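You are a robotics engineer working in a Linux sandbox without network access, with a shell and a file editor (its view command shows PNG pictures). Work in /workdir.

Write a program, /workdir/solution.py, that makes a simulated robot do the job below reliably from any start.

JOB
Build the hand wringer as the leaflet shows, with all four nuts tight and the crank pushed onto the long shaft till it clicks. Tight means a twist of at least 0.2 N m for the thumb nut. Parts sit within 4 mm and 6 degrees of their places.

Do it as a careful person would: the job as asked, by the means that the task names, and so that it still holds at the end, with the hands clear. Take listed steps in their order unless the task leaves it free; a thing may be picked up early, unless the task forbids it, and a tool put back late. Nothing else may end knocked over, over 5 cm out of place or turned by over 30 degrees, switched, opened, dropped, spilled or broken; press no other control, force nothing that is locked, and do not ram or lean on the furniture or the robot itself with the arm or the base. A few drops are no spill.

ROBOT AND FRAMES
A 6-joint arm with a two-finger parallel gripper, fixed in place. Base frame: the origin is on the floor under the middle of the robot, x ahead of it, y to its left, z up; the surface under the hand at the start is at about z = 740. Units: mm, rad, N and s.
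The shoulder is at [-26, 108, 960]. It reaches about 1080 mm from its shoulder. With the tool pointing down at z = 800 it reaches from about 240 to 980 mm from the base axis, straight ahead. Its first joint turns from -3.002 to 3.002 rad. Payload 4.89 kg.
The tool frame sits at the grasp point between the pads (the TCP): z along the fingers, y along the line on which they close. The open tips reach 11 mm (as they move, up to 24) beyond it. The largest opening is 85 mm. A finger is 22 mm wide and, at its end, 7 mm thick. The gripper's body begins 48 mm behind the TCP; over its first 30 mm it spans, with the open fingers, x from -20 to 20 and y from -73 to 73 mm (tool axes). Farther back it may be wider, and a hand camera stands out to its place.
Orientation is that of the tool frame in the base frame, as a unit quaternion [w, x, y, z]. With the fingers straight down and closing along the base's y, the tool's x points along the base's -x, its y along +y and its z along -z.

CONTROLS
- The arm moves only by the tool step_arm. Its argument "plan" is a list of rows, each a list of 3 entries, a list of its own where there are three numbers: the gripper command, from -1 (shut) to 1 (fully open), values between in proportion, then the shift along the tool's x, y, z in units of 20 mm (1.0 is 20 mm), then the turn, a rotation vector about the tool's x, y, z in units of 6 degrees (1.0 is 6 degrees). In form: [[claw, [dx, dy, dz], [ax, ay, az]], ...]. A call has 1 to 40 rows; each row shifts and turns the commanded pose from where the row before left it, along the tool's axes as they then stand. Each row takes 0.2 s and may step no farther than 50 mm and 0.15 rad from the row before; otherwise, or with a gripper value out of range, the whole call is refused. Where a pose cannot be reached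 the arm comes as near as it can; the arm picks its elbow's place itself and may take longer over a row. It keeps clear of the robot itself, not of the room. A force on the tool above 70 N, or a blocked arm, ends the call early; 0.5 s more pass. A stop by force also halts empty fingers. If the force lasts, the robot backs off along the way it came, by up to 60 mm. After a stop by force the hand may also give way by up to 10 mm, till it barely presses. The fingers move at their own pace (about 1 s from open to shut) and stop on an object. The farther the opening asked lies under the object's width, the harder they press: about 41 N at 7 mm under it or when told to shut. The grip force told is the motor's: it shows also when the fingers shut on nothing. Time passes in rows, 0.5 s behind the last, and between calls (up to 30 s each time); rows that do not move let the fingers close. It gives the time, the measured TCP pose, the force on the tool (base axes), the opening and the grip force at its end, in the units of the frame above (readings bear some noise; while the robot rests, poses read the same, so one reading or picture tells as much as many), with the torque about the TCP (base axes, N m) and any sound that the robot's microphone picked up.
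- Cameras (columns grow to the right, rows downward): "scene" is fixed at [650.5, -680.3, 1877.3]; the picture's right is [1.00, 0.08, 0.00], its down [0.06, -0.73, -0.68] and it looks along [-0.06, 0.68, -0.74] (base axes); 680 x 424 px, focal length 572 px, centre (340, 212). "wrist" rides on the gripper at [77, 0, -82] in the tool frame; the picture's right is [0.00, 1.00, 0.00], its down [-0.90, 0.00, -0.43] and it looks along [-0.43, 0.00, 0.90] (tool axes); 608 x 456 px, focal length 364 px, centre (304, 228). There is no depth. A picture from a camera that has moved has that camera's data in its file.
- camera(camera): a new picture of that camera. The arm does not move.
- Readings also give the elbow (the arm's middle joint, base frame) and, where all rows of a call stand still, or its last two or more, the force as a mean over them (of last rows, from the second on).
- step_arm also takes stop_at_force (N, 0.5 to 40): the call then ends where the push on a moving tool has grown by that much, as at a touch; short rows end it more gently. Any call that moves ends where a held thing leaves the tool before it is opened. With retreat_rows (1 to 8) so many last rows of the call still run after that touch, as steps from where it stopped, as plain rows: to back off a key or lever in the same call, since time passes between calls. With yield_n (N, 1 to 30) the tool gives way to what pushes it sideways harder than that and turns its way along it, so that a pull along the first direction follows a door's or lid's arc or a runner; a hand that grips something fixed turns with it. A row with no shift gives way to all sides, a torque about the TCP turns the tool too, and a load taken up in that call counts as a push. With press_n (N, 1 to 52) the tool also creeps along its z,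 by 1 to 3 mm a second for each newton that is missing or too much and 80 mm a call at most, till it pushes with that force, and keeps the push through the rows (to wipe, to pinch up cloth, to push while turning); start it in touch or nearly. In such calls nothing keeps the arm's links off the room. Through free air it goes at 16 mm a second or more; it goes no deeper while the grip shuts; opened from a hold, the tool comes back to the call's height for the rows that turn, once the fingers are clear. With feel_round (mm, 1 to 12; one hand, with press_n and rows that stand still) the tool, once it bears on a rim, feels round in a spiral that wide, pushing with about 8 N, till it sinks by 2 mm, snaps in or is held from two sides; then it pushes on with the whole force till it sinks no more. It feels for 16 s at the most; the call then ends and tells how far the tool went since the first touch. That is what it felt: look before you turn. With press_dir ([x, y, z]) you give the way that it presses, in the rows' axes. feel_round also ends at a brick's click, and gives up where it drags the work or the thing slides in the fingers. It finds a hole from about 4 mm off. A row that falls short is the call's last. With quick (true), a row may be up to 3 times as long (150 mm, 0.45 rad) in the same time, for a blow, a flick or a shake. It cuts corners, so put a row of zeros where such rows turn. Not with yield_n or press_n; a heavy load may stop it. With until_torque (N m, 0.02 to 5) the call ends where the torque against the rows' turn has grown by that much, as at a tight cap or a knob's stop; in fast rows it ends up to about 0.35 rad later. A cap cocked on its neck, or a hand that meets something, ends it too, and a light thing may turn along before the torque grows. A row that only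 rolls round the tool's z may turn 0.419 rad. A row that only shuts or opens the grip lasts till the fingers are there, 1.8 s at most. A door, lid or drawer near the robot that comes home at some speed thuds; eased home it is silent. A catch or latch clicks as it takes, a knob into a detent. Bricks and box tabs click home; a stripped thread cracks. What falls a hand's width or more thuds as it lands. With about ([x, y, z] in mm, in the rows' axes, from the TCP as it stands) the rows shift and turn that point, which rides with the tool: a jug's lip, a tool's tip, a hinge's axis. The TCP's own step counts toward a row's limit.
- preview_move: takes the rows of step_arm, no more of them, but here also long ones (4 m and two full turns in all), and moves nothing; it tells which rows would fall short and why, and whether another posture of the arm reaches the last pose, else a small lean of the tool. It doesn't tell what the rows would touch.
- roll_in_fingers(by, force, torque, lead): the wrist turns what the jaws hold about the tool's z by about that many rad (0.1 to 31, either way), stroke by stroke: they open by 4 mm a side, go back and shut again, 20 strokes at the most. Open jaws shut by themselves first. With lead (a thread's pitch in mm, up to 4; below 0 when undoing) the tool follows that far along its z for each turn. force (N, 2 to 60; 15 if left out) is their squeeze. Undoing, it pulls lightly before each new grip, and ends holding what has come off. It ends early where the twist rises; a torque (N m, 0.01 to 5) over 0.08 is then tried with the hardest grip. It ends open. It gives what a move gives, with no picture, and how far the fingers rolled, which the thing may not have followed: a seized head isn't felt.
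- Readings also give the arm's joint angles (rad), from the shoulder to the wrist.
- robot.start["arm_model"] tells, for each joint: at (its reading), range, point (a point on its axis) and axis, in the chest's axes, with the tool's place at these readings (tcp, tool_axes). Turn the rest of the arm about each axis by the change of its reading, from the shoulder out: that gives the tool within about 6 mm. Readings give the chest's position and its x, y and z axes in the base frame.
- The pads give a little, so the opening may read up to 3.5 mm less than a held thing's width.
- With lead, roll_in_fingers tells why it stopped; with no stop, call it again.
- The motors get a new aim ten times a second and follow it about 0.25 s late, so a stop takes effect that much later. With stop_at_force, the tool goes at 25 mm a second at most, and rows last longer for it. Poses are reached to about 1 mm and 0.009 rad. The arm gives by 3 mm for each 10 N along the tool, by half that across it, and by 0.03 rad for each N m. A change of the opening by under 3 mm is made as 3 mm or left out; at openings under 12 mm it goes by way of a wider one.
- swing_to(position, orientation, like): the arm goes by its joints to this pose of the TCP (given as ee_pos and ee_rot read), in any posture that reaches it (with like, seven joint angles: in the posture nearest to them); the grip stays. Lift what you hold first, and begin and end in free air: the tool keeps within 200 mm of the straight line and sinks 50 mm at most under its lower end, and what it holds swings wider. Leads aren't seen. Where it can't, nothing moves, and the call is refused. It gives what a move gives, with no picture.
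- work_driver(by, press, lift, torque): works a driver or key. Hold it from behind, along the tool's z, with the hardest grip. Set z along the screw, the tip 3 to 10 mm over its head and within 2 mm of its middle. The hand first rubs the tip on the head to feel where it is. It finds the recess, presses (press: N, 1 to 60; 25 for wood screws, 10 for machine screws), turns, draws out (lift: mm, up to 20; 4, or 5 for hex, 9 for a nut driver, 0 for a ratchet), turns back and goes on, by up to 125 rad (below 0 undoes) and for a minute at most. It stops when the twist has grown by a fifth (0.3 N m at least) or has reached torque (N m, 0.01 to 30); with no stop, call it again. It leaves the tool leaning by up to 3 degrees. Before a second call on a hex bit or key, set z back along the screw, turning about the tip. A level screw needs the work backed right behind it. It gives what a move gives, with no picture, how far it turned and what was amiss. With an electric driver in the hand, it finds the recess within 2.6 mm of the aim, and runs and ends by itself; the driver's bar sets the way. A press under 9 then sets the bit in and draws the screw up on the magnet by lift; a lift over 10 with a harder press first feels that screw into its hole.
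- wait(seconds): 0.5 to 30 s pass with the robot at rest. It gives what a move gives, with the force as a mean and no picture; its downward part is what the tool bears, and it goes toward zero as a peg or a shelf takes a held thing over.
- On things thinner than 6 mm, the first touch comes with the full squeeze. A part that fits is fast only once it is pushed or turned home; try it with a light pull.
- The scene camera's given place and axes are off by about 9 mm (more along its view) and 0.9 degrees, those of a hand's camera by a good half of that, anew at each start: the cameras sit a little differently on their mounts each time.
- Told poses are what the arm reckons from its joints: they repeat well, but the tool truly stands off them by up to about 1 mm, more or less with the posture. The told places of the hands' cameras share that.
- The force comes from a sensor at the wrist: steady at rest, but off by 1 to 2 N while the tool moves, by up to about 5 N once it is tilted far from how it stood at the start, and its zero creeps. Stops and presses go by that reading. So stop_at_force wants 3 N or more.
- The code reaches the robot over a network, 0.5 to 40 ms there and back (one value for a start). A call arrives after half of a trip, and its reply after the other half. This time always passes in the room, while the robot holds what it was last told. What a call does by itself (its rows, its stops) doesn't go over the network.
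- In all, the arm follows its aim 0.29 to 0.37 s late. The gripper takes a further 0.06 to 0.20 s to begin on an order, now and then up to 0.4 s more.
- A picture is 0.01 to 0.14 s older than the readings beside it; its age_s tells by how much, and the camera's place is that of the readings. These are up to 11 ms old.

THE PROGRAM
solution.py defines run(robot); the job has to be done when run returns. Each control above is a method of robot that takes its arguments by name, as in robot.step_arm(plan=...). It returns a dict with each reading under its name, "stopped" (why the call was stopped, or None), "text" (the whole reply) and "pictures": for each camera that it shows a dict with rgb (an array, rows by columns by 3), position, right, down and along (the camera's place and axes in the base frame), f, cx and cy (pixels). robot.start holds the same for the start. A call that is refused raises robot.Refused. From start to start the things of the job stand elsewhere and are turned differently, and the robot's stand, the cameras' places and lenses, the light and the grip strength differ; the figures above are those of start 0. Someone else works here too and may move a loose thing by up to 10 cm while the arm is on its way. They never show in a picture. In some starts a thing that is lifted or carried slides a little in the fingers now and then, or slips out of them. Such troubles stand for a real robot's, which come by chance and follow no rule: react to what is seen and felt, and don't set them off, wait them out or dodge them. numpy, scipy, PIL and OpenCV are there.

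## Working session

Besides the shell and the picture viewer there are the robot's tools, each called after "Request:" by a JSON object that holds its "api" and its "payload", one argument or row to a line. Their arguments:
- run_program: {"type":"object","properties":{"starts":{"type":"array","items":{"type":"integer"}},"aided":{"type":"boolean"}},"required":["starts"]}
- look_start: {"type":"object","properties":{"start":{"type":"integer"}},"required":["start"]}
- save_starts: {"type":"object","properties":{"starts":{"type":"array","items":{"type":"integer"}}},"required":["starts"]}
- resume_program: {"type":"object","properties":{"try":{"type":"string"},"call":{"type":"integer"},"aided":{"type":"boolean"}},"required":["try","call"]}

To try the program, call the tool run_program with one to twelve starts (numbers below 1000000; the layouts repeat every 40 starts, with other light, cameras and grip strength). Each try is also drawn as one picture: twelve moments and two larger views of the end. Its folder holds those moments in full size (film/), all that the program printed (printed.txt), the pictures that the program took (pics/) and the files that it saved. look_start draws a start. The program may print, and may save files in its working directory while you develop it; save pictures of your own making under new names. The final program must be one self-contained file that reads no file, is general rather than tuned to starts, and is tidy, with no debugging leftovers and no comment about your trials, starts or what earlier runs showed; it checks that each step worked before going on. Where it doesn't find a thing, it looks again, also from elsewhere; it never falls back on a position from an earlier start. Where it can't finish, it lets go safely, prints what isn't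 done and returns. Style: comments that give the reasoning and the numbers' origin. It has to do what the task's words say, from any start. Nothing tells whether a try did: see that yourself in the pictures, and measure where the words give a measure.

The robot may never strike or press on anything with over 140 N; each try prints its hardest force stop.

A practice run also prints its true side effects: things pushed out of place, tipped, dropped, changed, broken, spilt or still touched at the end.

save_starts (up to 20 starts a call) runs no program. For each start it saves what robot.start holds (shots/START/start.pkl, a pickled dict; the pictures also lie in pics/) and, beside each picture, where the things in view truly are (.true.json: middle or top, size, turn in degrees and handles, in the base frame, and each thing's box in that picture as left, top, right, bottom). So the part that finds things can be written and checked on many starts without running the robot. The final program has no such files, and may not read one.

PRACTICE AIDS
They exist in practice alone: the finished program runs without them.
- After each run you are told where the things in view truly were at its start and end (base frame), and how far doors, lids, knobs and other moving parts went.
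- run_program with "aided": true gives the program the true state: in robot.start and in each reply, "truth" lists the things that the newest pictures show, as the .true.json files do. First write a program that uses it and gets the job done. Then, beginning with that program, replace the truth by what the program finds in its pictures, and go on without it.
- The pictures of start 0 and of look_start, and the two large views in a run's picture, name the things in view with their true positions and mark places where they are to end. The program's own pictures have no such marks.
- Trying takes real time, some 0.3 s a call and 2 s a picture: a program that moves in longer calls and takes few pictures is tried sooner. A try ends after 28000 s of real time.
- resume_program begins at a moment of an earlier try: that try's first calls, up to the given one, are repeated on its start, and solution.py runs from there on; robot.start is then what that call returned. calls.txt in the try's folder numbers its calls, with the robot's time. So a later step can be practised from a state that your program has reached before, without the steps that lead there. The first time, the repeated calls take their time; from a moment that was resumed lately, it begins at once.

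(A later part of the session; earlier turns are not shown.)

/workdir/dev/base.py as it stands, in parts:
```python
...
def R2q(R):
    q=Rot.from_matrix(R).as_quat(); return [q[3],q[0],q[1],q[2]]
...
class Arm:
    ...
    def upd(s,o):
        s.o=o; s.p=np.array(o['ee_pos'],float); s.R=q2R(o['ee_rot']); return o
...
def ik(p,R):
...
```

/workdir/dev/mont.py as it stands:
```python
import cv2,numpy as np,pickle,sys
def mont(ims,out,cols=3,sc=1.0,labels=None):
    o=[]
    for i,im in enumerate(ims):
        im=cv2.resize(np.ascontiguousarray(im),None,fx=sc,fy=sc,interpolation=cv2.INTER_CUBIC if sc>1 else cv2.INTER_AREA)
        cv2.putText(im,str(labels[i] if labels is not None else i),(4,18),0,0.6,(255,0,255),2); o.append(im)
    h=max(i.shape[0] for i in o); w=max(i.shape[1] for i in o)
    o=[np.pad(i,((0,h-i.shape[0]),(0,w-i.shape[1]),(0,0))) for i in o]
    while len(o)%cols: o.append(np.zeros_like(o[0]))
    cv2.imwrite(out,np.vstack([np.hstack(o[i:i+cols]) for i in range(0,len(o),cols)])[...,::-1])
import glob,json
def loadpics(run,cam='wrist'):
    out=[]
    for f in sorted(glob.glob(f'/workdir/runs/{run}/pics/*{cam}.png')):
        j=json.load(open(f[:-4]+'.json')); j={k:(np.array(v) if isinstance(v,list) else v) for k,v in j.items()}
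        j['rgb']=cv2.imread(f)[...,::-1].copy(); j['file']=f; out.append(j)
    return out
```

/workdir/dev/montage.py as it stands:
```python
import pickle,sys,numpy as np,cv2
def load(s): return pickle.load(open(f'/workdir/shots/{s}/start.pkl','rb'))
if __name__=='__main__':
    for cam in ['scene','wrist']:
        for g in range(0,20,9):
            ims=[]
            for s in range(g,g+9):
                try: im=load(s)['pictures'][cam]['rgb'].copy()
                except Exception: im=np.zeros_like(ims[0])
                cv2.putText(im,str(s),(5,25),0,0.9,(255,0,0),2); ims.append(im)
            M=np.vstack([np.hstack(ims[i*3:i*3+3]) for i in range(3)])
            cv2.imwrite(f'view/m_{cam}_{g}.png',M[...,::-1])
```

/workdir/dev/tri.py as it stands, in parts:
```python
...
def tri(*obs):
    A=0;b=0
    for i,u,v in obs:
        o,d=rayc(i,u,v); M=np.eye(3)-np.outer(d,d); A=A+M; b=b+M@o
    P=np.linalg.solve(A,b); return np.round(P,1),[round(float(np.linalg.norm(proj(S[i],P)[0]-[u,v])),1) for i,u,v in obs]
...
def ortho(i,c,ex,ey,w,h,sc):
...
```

View /workdir/view/a.png

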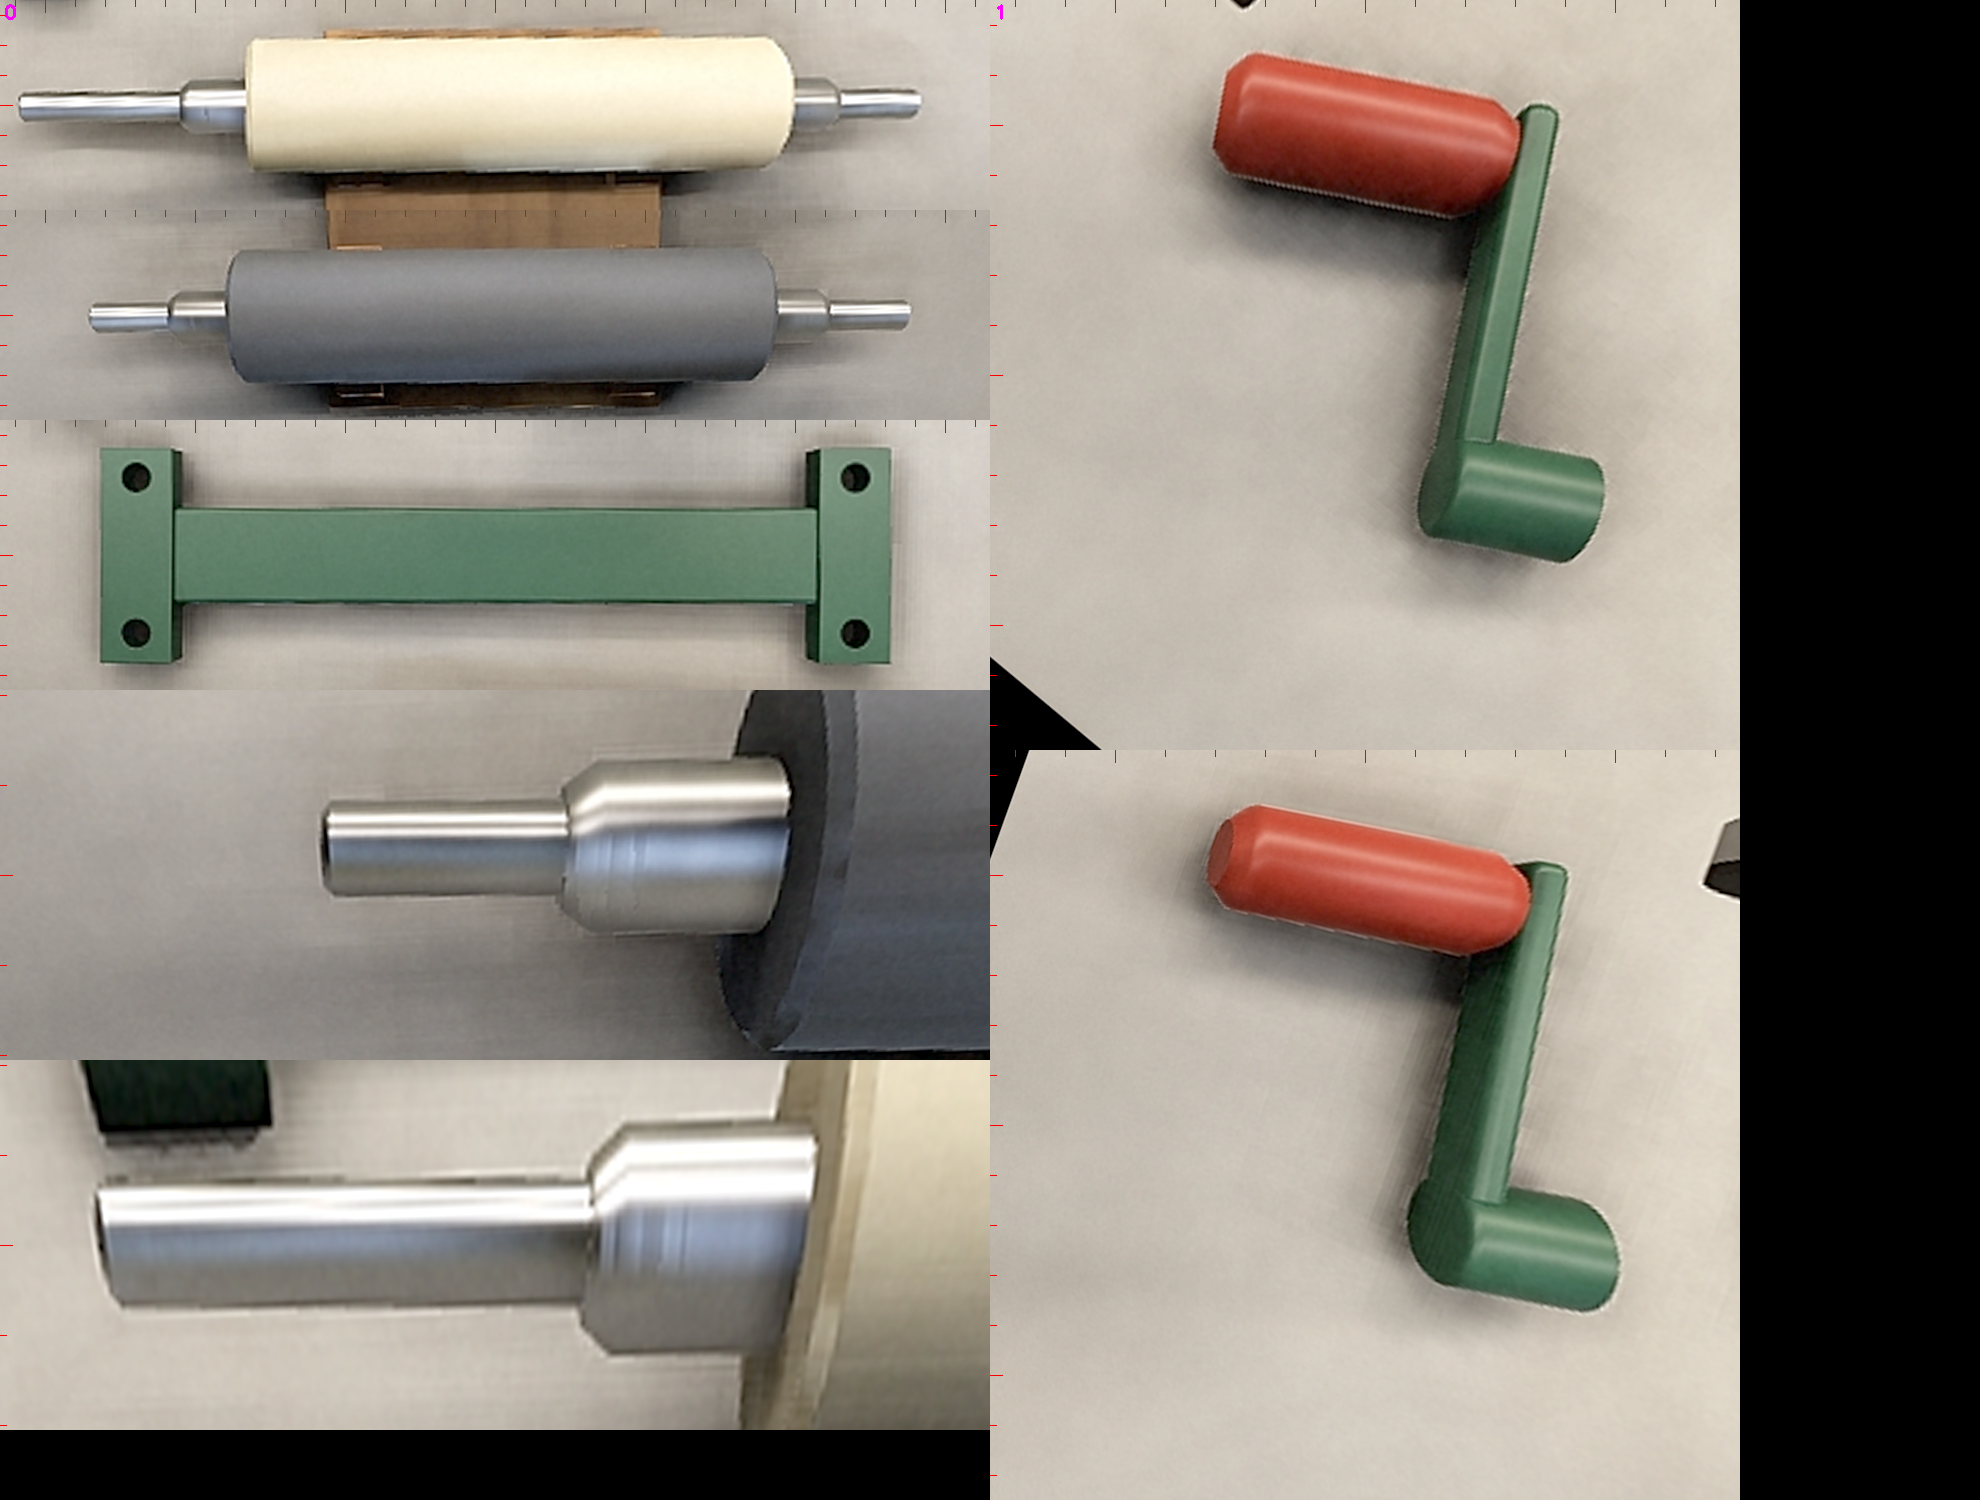

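```bash
cd /workdir; mkdir -p src; cat > dev/t1.py <<'E'
import sys; sys.path.insert(0,'/workdir/dev')
from mont import *; from base import *
from montage import load
ims=[];res={}
for s in range(40):
    p=load(s)['pictures']['scene']; rgb=p['rgb']
    L=np.log(cv2.GaussianBlur(rgb.astype(np.float32),(0,0),0.8)+8)
    g=((L[...,1]-L[...,0]>0.28)&(L[...,1]-L[...,2]>0.08)&(L[...,1]-L[...,2]<0.6))
    R=np.stack([p['right'],p['down'],p['along']],1)
    xs,ys=np.meshgrid(np.arange(0,1300,5.),np.arange(-1200,1200,5.))
    q=(np.stack([xs,ys,xs*0+750],-1)-p['position'])@R; uv=(q[...,:2]/q[...,2:]*p['f']+[p['cx'],p['cy']]).astype(np.float32)
    G=cv2.remap(g.astype(np.float32),uv[...,0],uv[...,1],1)
    best=(-9,)
    for a in range(0,180,3):
        k=np.arange(-40,41)*5.; X,Y=np.meshgrid(k,k); c,sn=np.cos(np.radians(a)),np.sin(np.radians(a))
        u,v=abs(X*c+Y*sn),abs(-X*sn+Y*c); ins=(u<148)&(v<69); out=(u<173)&(v<94)&~ins
        r=cv2.filter2D(G,-1,(ins/ins.sum()-out/out.sum()).astype(np.float32),borderType=0); i=np.unravel_index(r.argmax(),r.shape)
        if r[i]>best[0]: best=(r[i],xs[i],ys[i],a)
    res[s]=best; print(s,np.round(best,2),end='; ')
    im=rgb.copy(); im[g]=(255,0,255); ims.append(im)
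mont(ims[:20],'/workdir/view/a.png',5,0.55)
import json
rows=[]
for s in range(40):
    _,x,y,a=res[s]; T=json.load(open(f'/workdir/shots/{s}/pics/000_scene.true.json'))['things']
    a=np.radians(round(a/45)*45); ex=np.array([np.cos(a),np.sin(a)]); ey=np.array([-ex[1],ex[0]])
    if ey@[x,y]<0: ex,ey=-ex,-ey
    print(s,'robot',np.round([ex@[60-x,-y],ey@[60-x,-y]]),'frame r',round(np.hypot(x-60,y)),res[s][3]) if s<40 else 0
    for t in T:
        d=np.array(t['centre'][:2])-[x,y]; rows.append((s,t['name'],d@ex,d@ey))
im=np.full((700,1300,3),255,np.uint8)
col={'thumb nut':(220,180,0),'rubber buffer':(255,0,0),'drip pan':(0,0,255),'top bar':(0,160,0),'drive roller':(200,0,200),'pressure roller':(90,90,90)}
for s,n,x,y in rows: cv2.circle(im,(int(x+600),int(300-y)),4,col.get(n,(0,0,0)),-1)
cv2.rectangle(im,(452,231),(748,369),(0,128,0),2)
cv2.imwrite('/workdir/view/b.png',im[...,::-1])
E
python3 dev/t1.py
```

```text
0 [  0.73 650.   360.   135.  ]; 1 [   0.75  615.   -335.     42.  ]; 2 [  0.73 610.   455.   135.  ]; 3 [5.50e-01 6.90e+02 4.35e+02 1.35e+02]; 4 [   0.7  685.  -305.    45. ]; 5 [   0.73  495.   -415.     90.  ]; 6 [   0.6  600.  -440.    90. ]; 7 [   0.76  660.   -460.     45.  ]; 8 [  0.79 690.   455.   135.  ]; 9 [  0.74 620.   475.   135.  ]; 10 [  0.72 640.   550.   135.  ]; 11 [   0.7  640.  -280.    90. ]; 12 [  0.73 630.   475.   135.  ]; 13 [5.80e-01 6.65e+02 6.10e+02 1.32e+02]; 14 [  0.74 555.   470.   135.  ]; 15 [  0.67 640.   555.   132.  ]; 16 [  0.76 700.   490.   135.  ]; 17 [  0.75 590.   515.   135.  ]; 18 [  0.72 720.   440.   135.  ]; 19 [  0.76 530.   500.   135.  ]; 20 [  0.78 600.   610.   138.  ]; 21 [  0.78 695.   395.   135.  ]; 22 [7.10e-01 7.40e+02 4.05e+02 1.35e+02]; 23 [  0.73 620.   490.   135.  ]; 24 [   0.78  670.   -245.     45.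  ]; 25 [7.20e-01 7.95e+02 3.00e+01 9.00e+01]; 26 [4.50e-01 7.00e+02 4.85e+02 1.32e+02]; 27 [  0.82 575.   515.   135.  ]; 28 [  0.66 580.   355.   135.  ]; 29 [3.50e-01 8.30e+02 4.45e+02 0.00e+00]; 30 [6.90e-01 7.25e+02 5.80e+02 1.38e+02]; 31 [  0.78 625.   465.   135.  ]; 32 [   0.79  670.   -245.     90.  ]; 33 [ 6.1e-01  7.4e+02 -3.0e+01  9.0e+01]; 34 [7.00e-01 8.10e+02 1.65e+02 8.70e+01]; 35 [  0.78 565.   505.   132.  ]; 36 [  0.77 655.   515.   135.  ]; 37 [7.00e-01 7.75e+02 4.50e+02 1.35e+02]; 38 [  0.77 620.   425.   132.  ]; 39 [5.20e-01 5.30e+02 5.55e+02 1.35e+02]; 0 robot [-163. -672.] frame r 691 135
1 robot [ 156. -629.] frame r 648 42
2 robot [ -67. -711.] frame r 714 135
3 robot [-138. -753.] frame r 766 135
4 robot [ 226. -658.] frame r 695 45
5 robot [-415. -435.] frame r 601 90
6 robot [-440. -540.] frame r 697 90
7 robot [  99. -750.] frame r 756 45
8 robot [-124. -767.] frame r 777 135
9 robot [ -60. -732.] frame r 734 135
10 robot [ -21. -799.] frame r 799 135
11 robot [-280. -580.] frame r 644 90
12 robot [ -67. -739.] frame r 742 135
13 robot [   4. -859.] frame r 859 132
14 robot [ -18. -682.] frame r 683 135
15 robot [ -18. -803.] frame r 803 132
16 robot [-106. -799.] frame r 806 135
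17 robot [ -11. -739.] frame r 739 135
18 robot [-156. -778.] frame r 793 135
19 robot [  21. -686.] frame r 686 135
20 robot [  49. -813.] frame r 815 138
21 robot [-170. -728.] frame r 748 135
22 robot [-194. -767.] frame r 791 135
23 robot [ -49. -742.] frame r 744 135
24 robot [ 258. -605.] frame r 657 45
25 robot [  30. -735.] frame r 736 90
26 robot [-110. -795.] frame r 803 132
27 robot [   0. -728.] frame r 728 135
28 robot [-117. -619.] frame r 630 135
29 robot [-770. -445.] frame r 889 0
30 robot [ -60. -880.] frame r 882 138
31 robot [ -71. -728.] frame r 732 135
32 robot [-245. -610.] frame r 657 90
33 robot [ -30. -680.] frame r 681 90
34 robot [ 165. -750.] frame r 768 87
35 robot [   0. -714.] frame r 714 132
36 robot [ -57. -785.] frame r 787 135
37 robot [-187. -824.] frame r 845 135
38 robot [ -95. -697.] frame r 703 132
39 robot [  60. -725.] frame r 727 135
```

View /workdir/view/b.png

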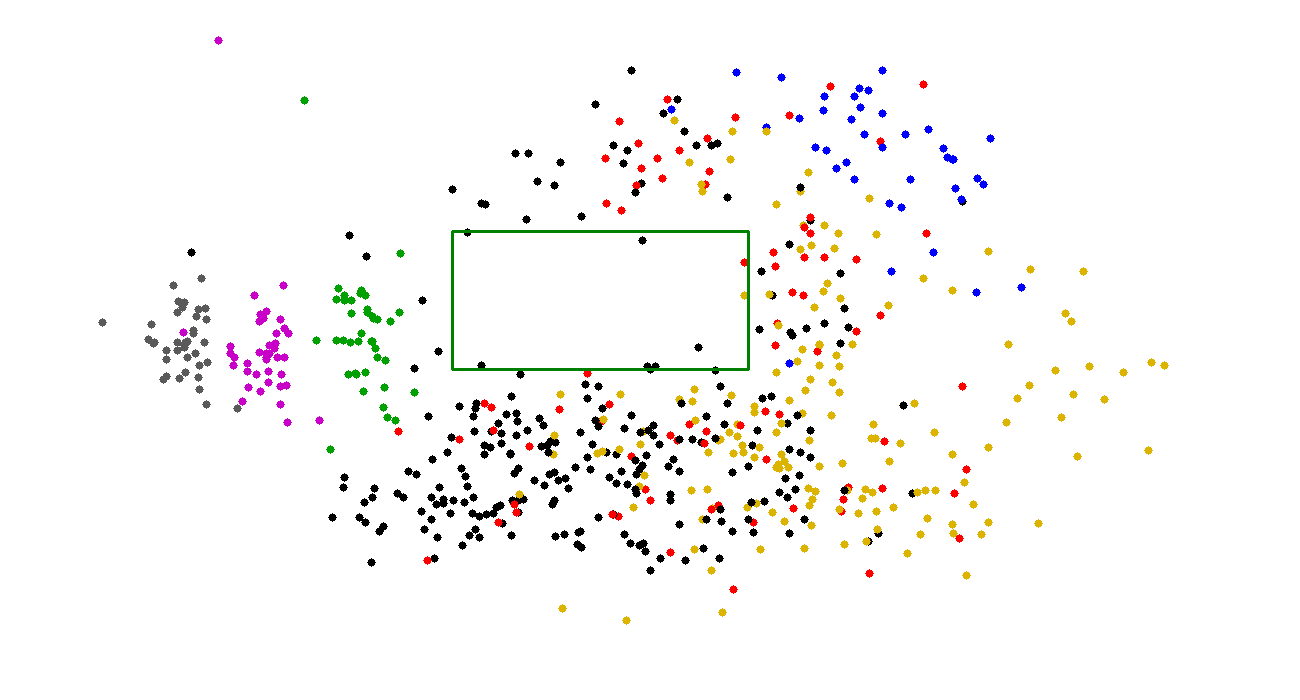

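```bash
cd /workdir; cat dev/base.py > solution.py; cat >> solution.py <<'E'
def run(robot):
    a=Arm(robot); c=robot.start['pictures']['scene']; S=[]
    r,d,al=[np.array(c[k]) for k in ('right','down','along')]
    P=np.array(c['position'])+al*400+d*80
    for xs,g in ((al,1),(al,-0.15),(r,-0.15),(-r,-0.15),(-al,-0.5)):
        R=np.stack([xs,np.cross(d,xs),d],1); u,_,vt=np.linalg.svd(R); R=u@vt
        q=ik(P,R); print(q)
        if q is None: continue
        a.g=g
        try: a.upd(robot.swing_to(position=list(P),orientation=R2q(R)))
        except robot.Refused as e: print(e); continue
        a.upd(robot.step_arm(plan=[[g,[0,0,0],[0,0,0]]]))
        p=robot.camera(camera='scene')['pictures']['scene']; p.update(p=a.p,R=a.R,w=a.o['grip_width']); S.append(p); print(a.o['text'][:200])
    pickle.dump(S,open('S.pkl','wb'))
E
```

```text
(no output)
```

Request:
{"api": "run_program", "payload": {
  "starts": [15]
}}

```text
start 15: the program ran to its end; ended at 18 s after 15 calls; force stops 0; side effects: none; picture: runs/009_start15/film.png
truly, at the start (base frame, mm): lower bearing block middle [320.0, 547.0, 749.0], turned -62.0 degrees; middle bearing block middle [493.0, 540.0, 762.0], turned -123.0 degrees; upper bearing block middle [575.0, 433.0, 754.0], turned -144.0 degrees; rubber buffer middle [500.0, 389.0, 750.0], turned 51.0 degrees; lower bearing block middle [420.0, 482.0, 749.0], turned -65.0 degrees; middle bearing block middle [766.0, 389.0, 762.0], turned -162.0 degrees; upper bearing block middle [752.0, 608.0, 754.0], turned -17.0 degrees; rubber buffer middle [788.0, 455.0, 750.0], turned 156.0 degrees; drive roller middle [390.0, 785.0, 768.0], turned -44.0 degrees; pressure roller middle [341.0, 852.0, 768.0], turned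 -44.0 degrees; top bar middle [469.0, 713.0, 746.0], turned 34.0 degrees; drip pan middle [932.0, 531.0, 753.0], turned -24.0 degrees; thumb nut middle [656.0, 310.0, 748.0], turned 2.0 degrees; thumb nut middle [731.0, 147.0, 748.0], turned 58.0 degrees; thumb nut middle [884.0, 341.0, 748.0], turned -117.0 degrees; thumb nut middle [572.0, 328.0, 748.0], turned 54.0 degrees
truly, at the end (base frame, mm): lower bearing block middle [320.0, 547.0, 749.0], turned -62.0 degrees; upper bearing block middle [575.0, 433.0, 754.0], turned -144.0 degrees; rubber buffer middle [500.0, 389.0, 750.0], turned 51.0 degrees; lower bearing block middle [420.0, 482.0, 749.0], turned -65.0 degrees; middle bearing block middle [766.0, 389.0, 762.0], turned -162.0 degrees; upper bearing block middle [752.0, 608.0, 754.0], turned -17.0 degrees; rubber buffer middle [788.0, 455.0, 750.0], turned 156.0 degrees; drive roller middle [390.0, 785.0, 768.0], turned -44.0 degrees; pressure roller middle [341.0, 852.0, 768.0], turned -44.0 degrees; top bar middle [469.0, 713.0, 746.0], turned 34.0 degrees; drip pan middle [932.0, 531.0, 753.0], turned -24.0 degrees; thumb nut middle [656.0, 310.0, 748.0], turned 2.0 degrees; thumb nut middle [731.0, 147.0, 748.0], turned 58.0 degrees; thumb nut middle [884.0, 341.0, 748.0], turned -117.0 degrees; thumb nut middle [572.0, 328.0, 748.0], turned 54.0 degrees; wringer crank middle [783.0, 240.0, 751.0], turned -78.0 degrees
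[-0.20501565 -0.18686875  1.85358687  1.78909301  2.16013352  1.35297313]
clock: 2.9
ee_pos: [485.6, -89.1, 1152.3]
ee_rot: [0.207, 0.683, 0.668, -0.213]
contact_force: [-1.5, -3.0, -0.9]
mean force: [-1.44, -2.7, -0.79]
torque: [0.28, -0.23, 0.09]
grip_width: 85.1
finger_f
[-0.20501565 -0.18686875  1.85358687  1.78909301  2.16013352  1.35297313]
clock: 5.3
ee_pos: [485.6, -89.1, 1152.3]
ee_rot: [0.207, 0.683, 0.668, -0.213]
contact_force: [-1.6, -2.7, -0.6]
mean force: [-1.42, -2.67, -0.81]
torque: [0.27, -0.24, 0.09]
grip_width: 36.4
finger_
[-0.20503008 -0.1868756   1.85358508  1.78909519  2.1601023   2.92378269]
clock: 8.7
ee_pos: [485.6, -89.2, 1152.4]
ee_rot: [0.296, 0.955, -0.012, -0.004]
contact_force: [-0.9, -3.3, -1.4]
mean force: [-0.7, -3.29, -1.28]
torque: [0.3, -0.15, 0.02]
grip_width: 36.4
finger_f
[-0.20503008 -0.1868756   1.85358508  1.78909519  2.1601023  -0.21780997]
clock: 13.8
ee_pos: [486.0, -89.0, 1152.6]
ee_rot: [-0.003, 0.014, 0.955, -0.296]
contact_force: [-0.5, -3.0, -1.4]
mean force: [-0.54, -3.18, -1.47]
torque: [0.24, -0.13, 0.02]
grip_width: 36.4
finge
[-0.20501565 -0.18686875  1.85358687  1.78909301  2.16013352 -1.78861952]
clock: 17.6
ee_pos: [485.6, -89.0, 1152.6]
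ee_rot: [-0.212, -0.667, 0.684, -0.205]
contact_force: [-1.3, -3.4, -1.3]
mean force: [-1.16, -3.31, -1.48]
torque: [0.29, -0.2, 0.06]
grip_width: 21.6
finge
```

```bash
cd /workdir; python3 - <<'E'
import sys; sys.path.insert(0,'/workdir/dev')
from mont import *
S=pickle.load(open('runs/009_start15/S.pkl','rb'))
ims=[]
for p in S:
    R=np.stack([p['right'],p['down'],p['along']],1); sc=2
    xs,ys=np.meshgrid(np.arange(-150,150,1/sc),np.arange(-230,50,1/sc))
    P=p['p']+xs[...,None]*R[:,0]+ys[...,None]*R[:,1]
    q=(P-p['position'])@R; uv=(q[...,:2]/q[...,2:]*p['f']+[p['cx'],p['cy']]).astype(np.float32)
    im=cv2.remap(p['rgb'],uv[...,0],uv[...,1],cv2.INTER_CUBIC); im=(255*(im/255.)**0.5).astype(np.uint8)
    for k in range(-300,301,50):
        cv2.line(im,((k+150)*sc,0),((k+150)*sc,999),(255,0,0),1); cv2.line(im,(0,(k+230)*sc),(999,(k+230)*sc),(255,0,0),1)
    ims.append(im)
mont(ims,'view/a.png',3)
E
```

```text
(no output)
```

View /workdir/view/a.png

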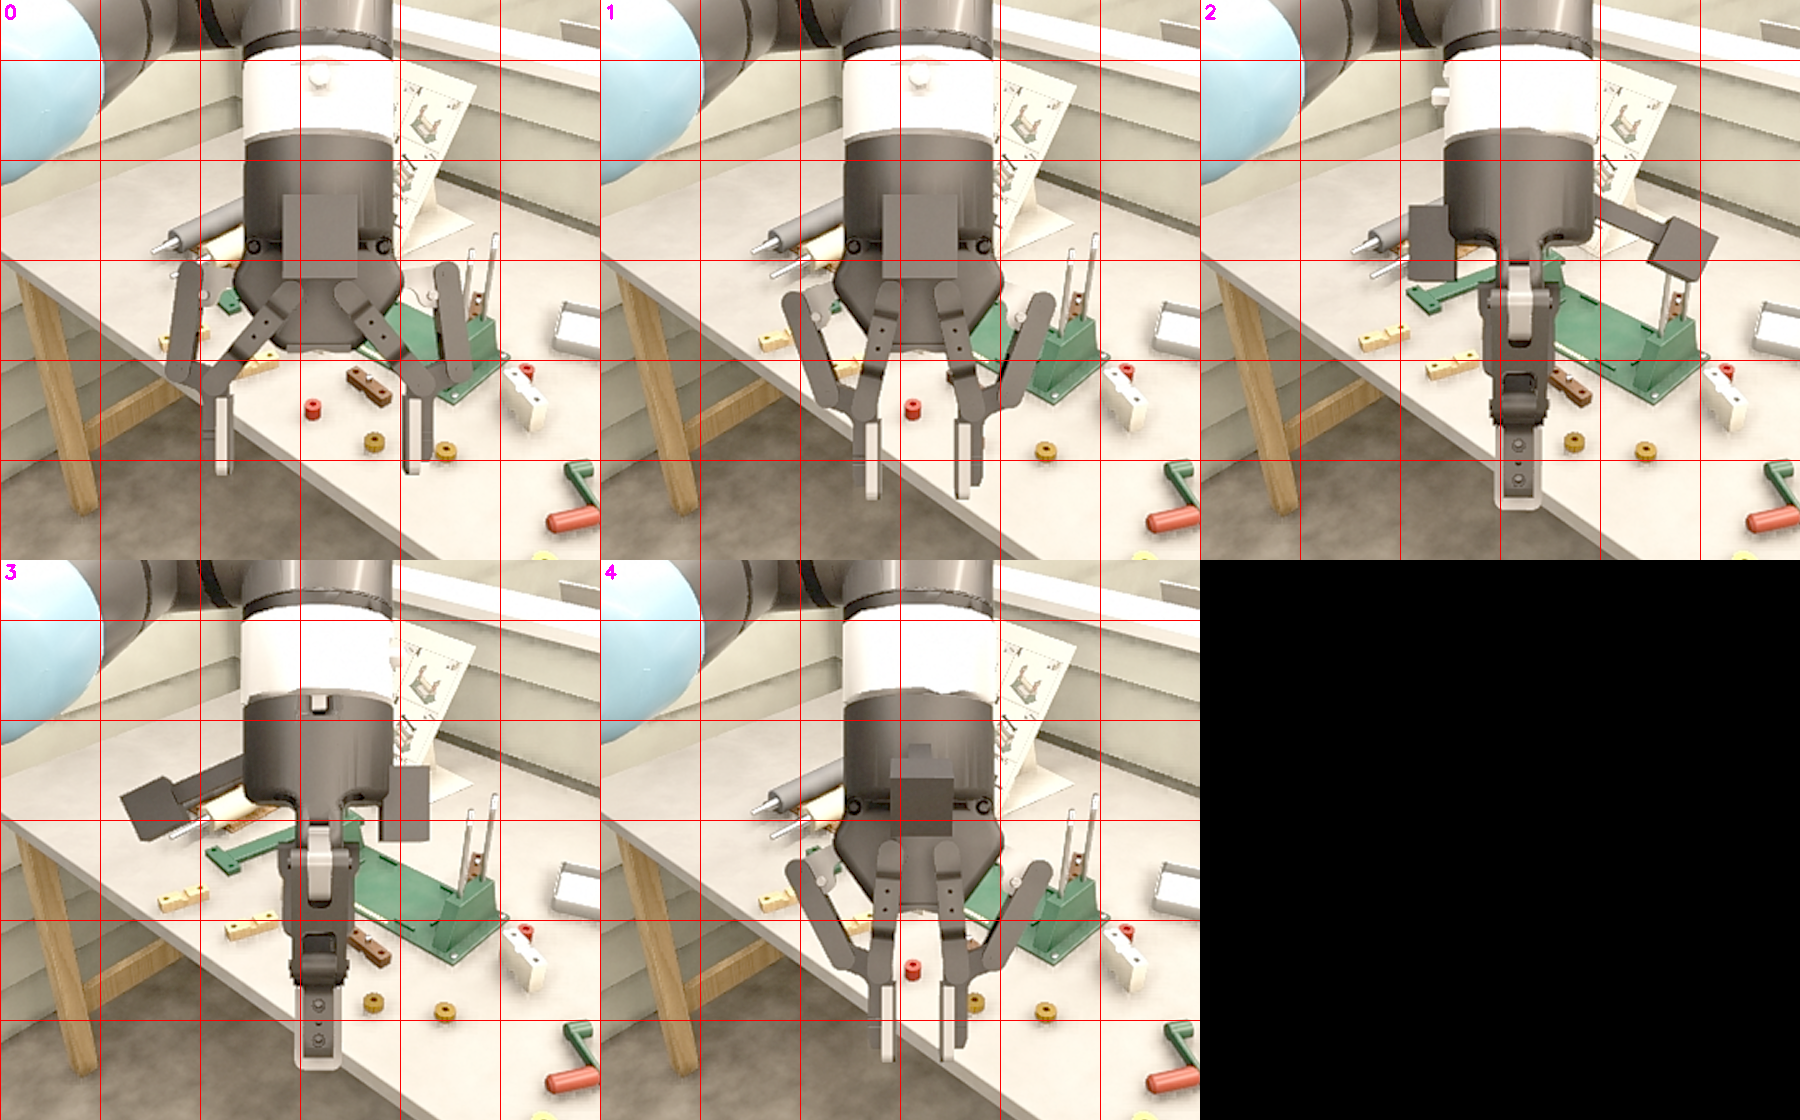

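```bash
cd /workdir; python3 - <<'E'
import sys; sys.path.insert(0,'/workdir/dev')
import tri
from tri import *
L=loadpics('004_start5'); n=len(S); S+=L
def f(i,x,y,col,row):  # montage coords (flipped, x1.6) -> pixel
    return (n+i,607-(x-col*973)/1.6,455-(y-row*730)/1.6)
print('TL',tri(f(2,1254,119,1,0),(n+0,0,0))[0] if 0 else '')
print('TR',tri(f(1,955,137,0,0),f(4,1822,872,1,1)))
print('BL',tri(f(1,203,584,0,0),f(5,313,571,0,0),f(6,1022,570,1,0)))
print('BR',tri(f(1,816,616,0,0),f(7,724,1351,0,1)))
print('grid TR',tri(f(4,1779,972,1,1),f(1,927,207,0,0)))
print('grid 2/3 top',tri(f(3,556,957,0,1),f(1,528,187,0,0),f(2,1882,236,1,0)))
print('grid 1/2 top',tri(f(3,256,948,0,1),f(1,339,180,0,0),f(2,1576,225,1,0)))
print('grid BL',tri(f(1,214,577,0,0),f(5,330,560,0,0)))
print('grid BR',tri(f(1,808,608,0,0),f(7,713,1338,0,1)))
print('grid 6/7/10',tri(f(1,514,477,0,0),f(6,1501,404,1,0),f(7,211,1134,0,1)))
print('grid 2/3/6',tri(f(1,520,342,0,0),f(6,1518,155,1,0),f(3,542,1200,0,1)))
a=ortho(20,[724,-697,766],[np.cos(-.42),np.sin(-.42),0],[-np.sin(-.42),np.cos(-.42),0],200,140,4)
b=ortho(37,[724,-697,766],[np.cos(-.42),np.sin(-.42),0],[-np.sin(-.42),np.cos(-.42),0],200,140,4)
c=cv2.resize(S[34]['rgb'][120:330,30:420],None,fx=2,fy=2,interpolation=cv2.INTER_CUBIC)
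d=cv2.resize(S[18]['rgb'][100:310,130:520],None,fx=2,fy=2,interpolation=cv2.INTER_CUBIC)
mont([a,b,c,d],'/workdir/view/a.png',2)
E
```

```text
TL 
TR (array([ 847.7, -420.3, 1005.4]), [0.3, 0.5])
BL (array([723.1,   4.9, 741. ]), [0.7, 0.4, 0.7])
BR (array([ 699.1, -408.2,  752.9]), [0.4, 0.6])
grid TR (array([ 812.4, -398.2,  991. ]), [3.2, 2.0])
grid 2/3 top (array([ 845.3, -212. ,  977.7]), [0.7, 0.2, 1.0])
grid 1/2 top (array([ 851.7, -111.5,  977. ]), [1.2, 1.0, 0.4])
grid BL (array([726.8,  -3. , 745.1]), [0.4, 0.6])
grid BR (array([ 704.3, -405. ,  752.4]), [0.4, 0.6])
grid 6/7/10 (array([ 759.1, -208. ,  825.5]), [1.4, 1.2, 1.3])
grid 2/3/6 (array([ 804.3, -210.1,  900.7]), [1.6, 1.5, 1.7])
```

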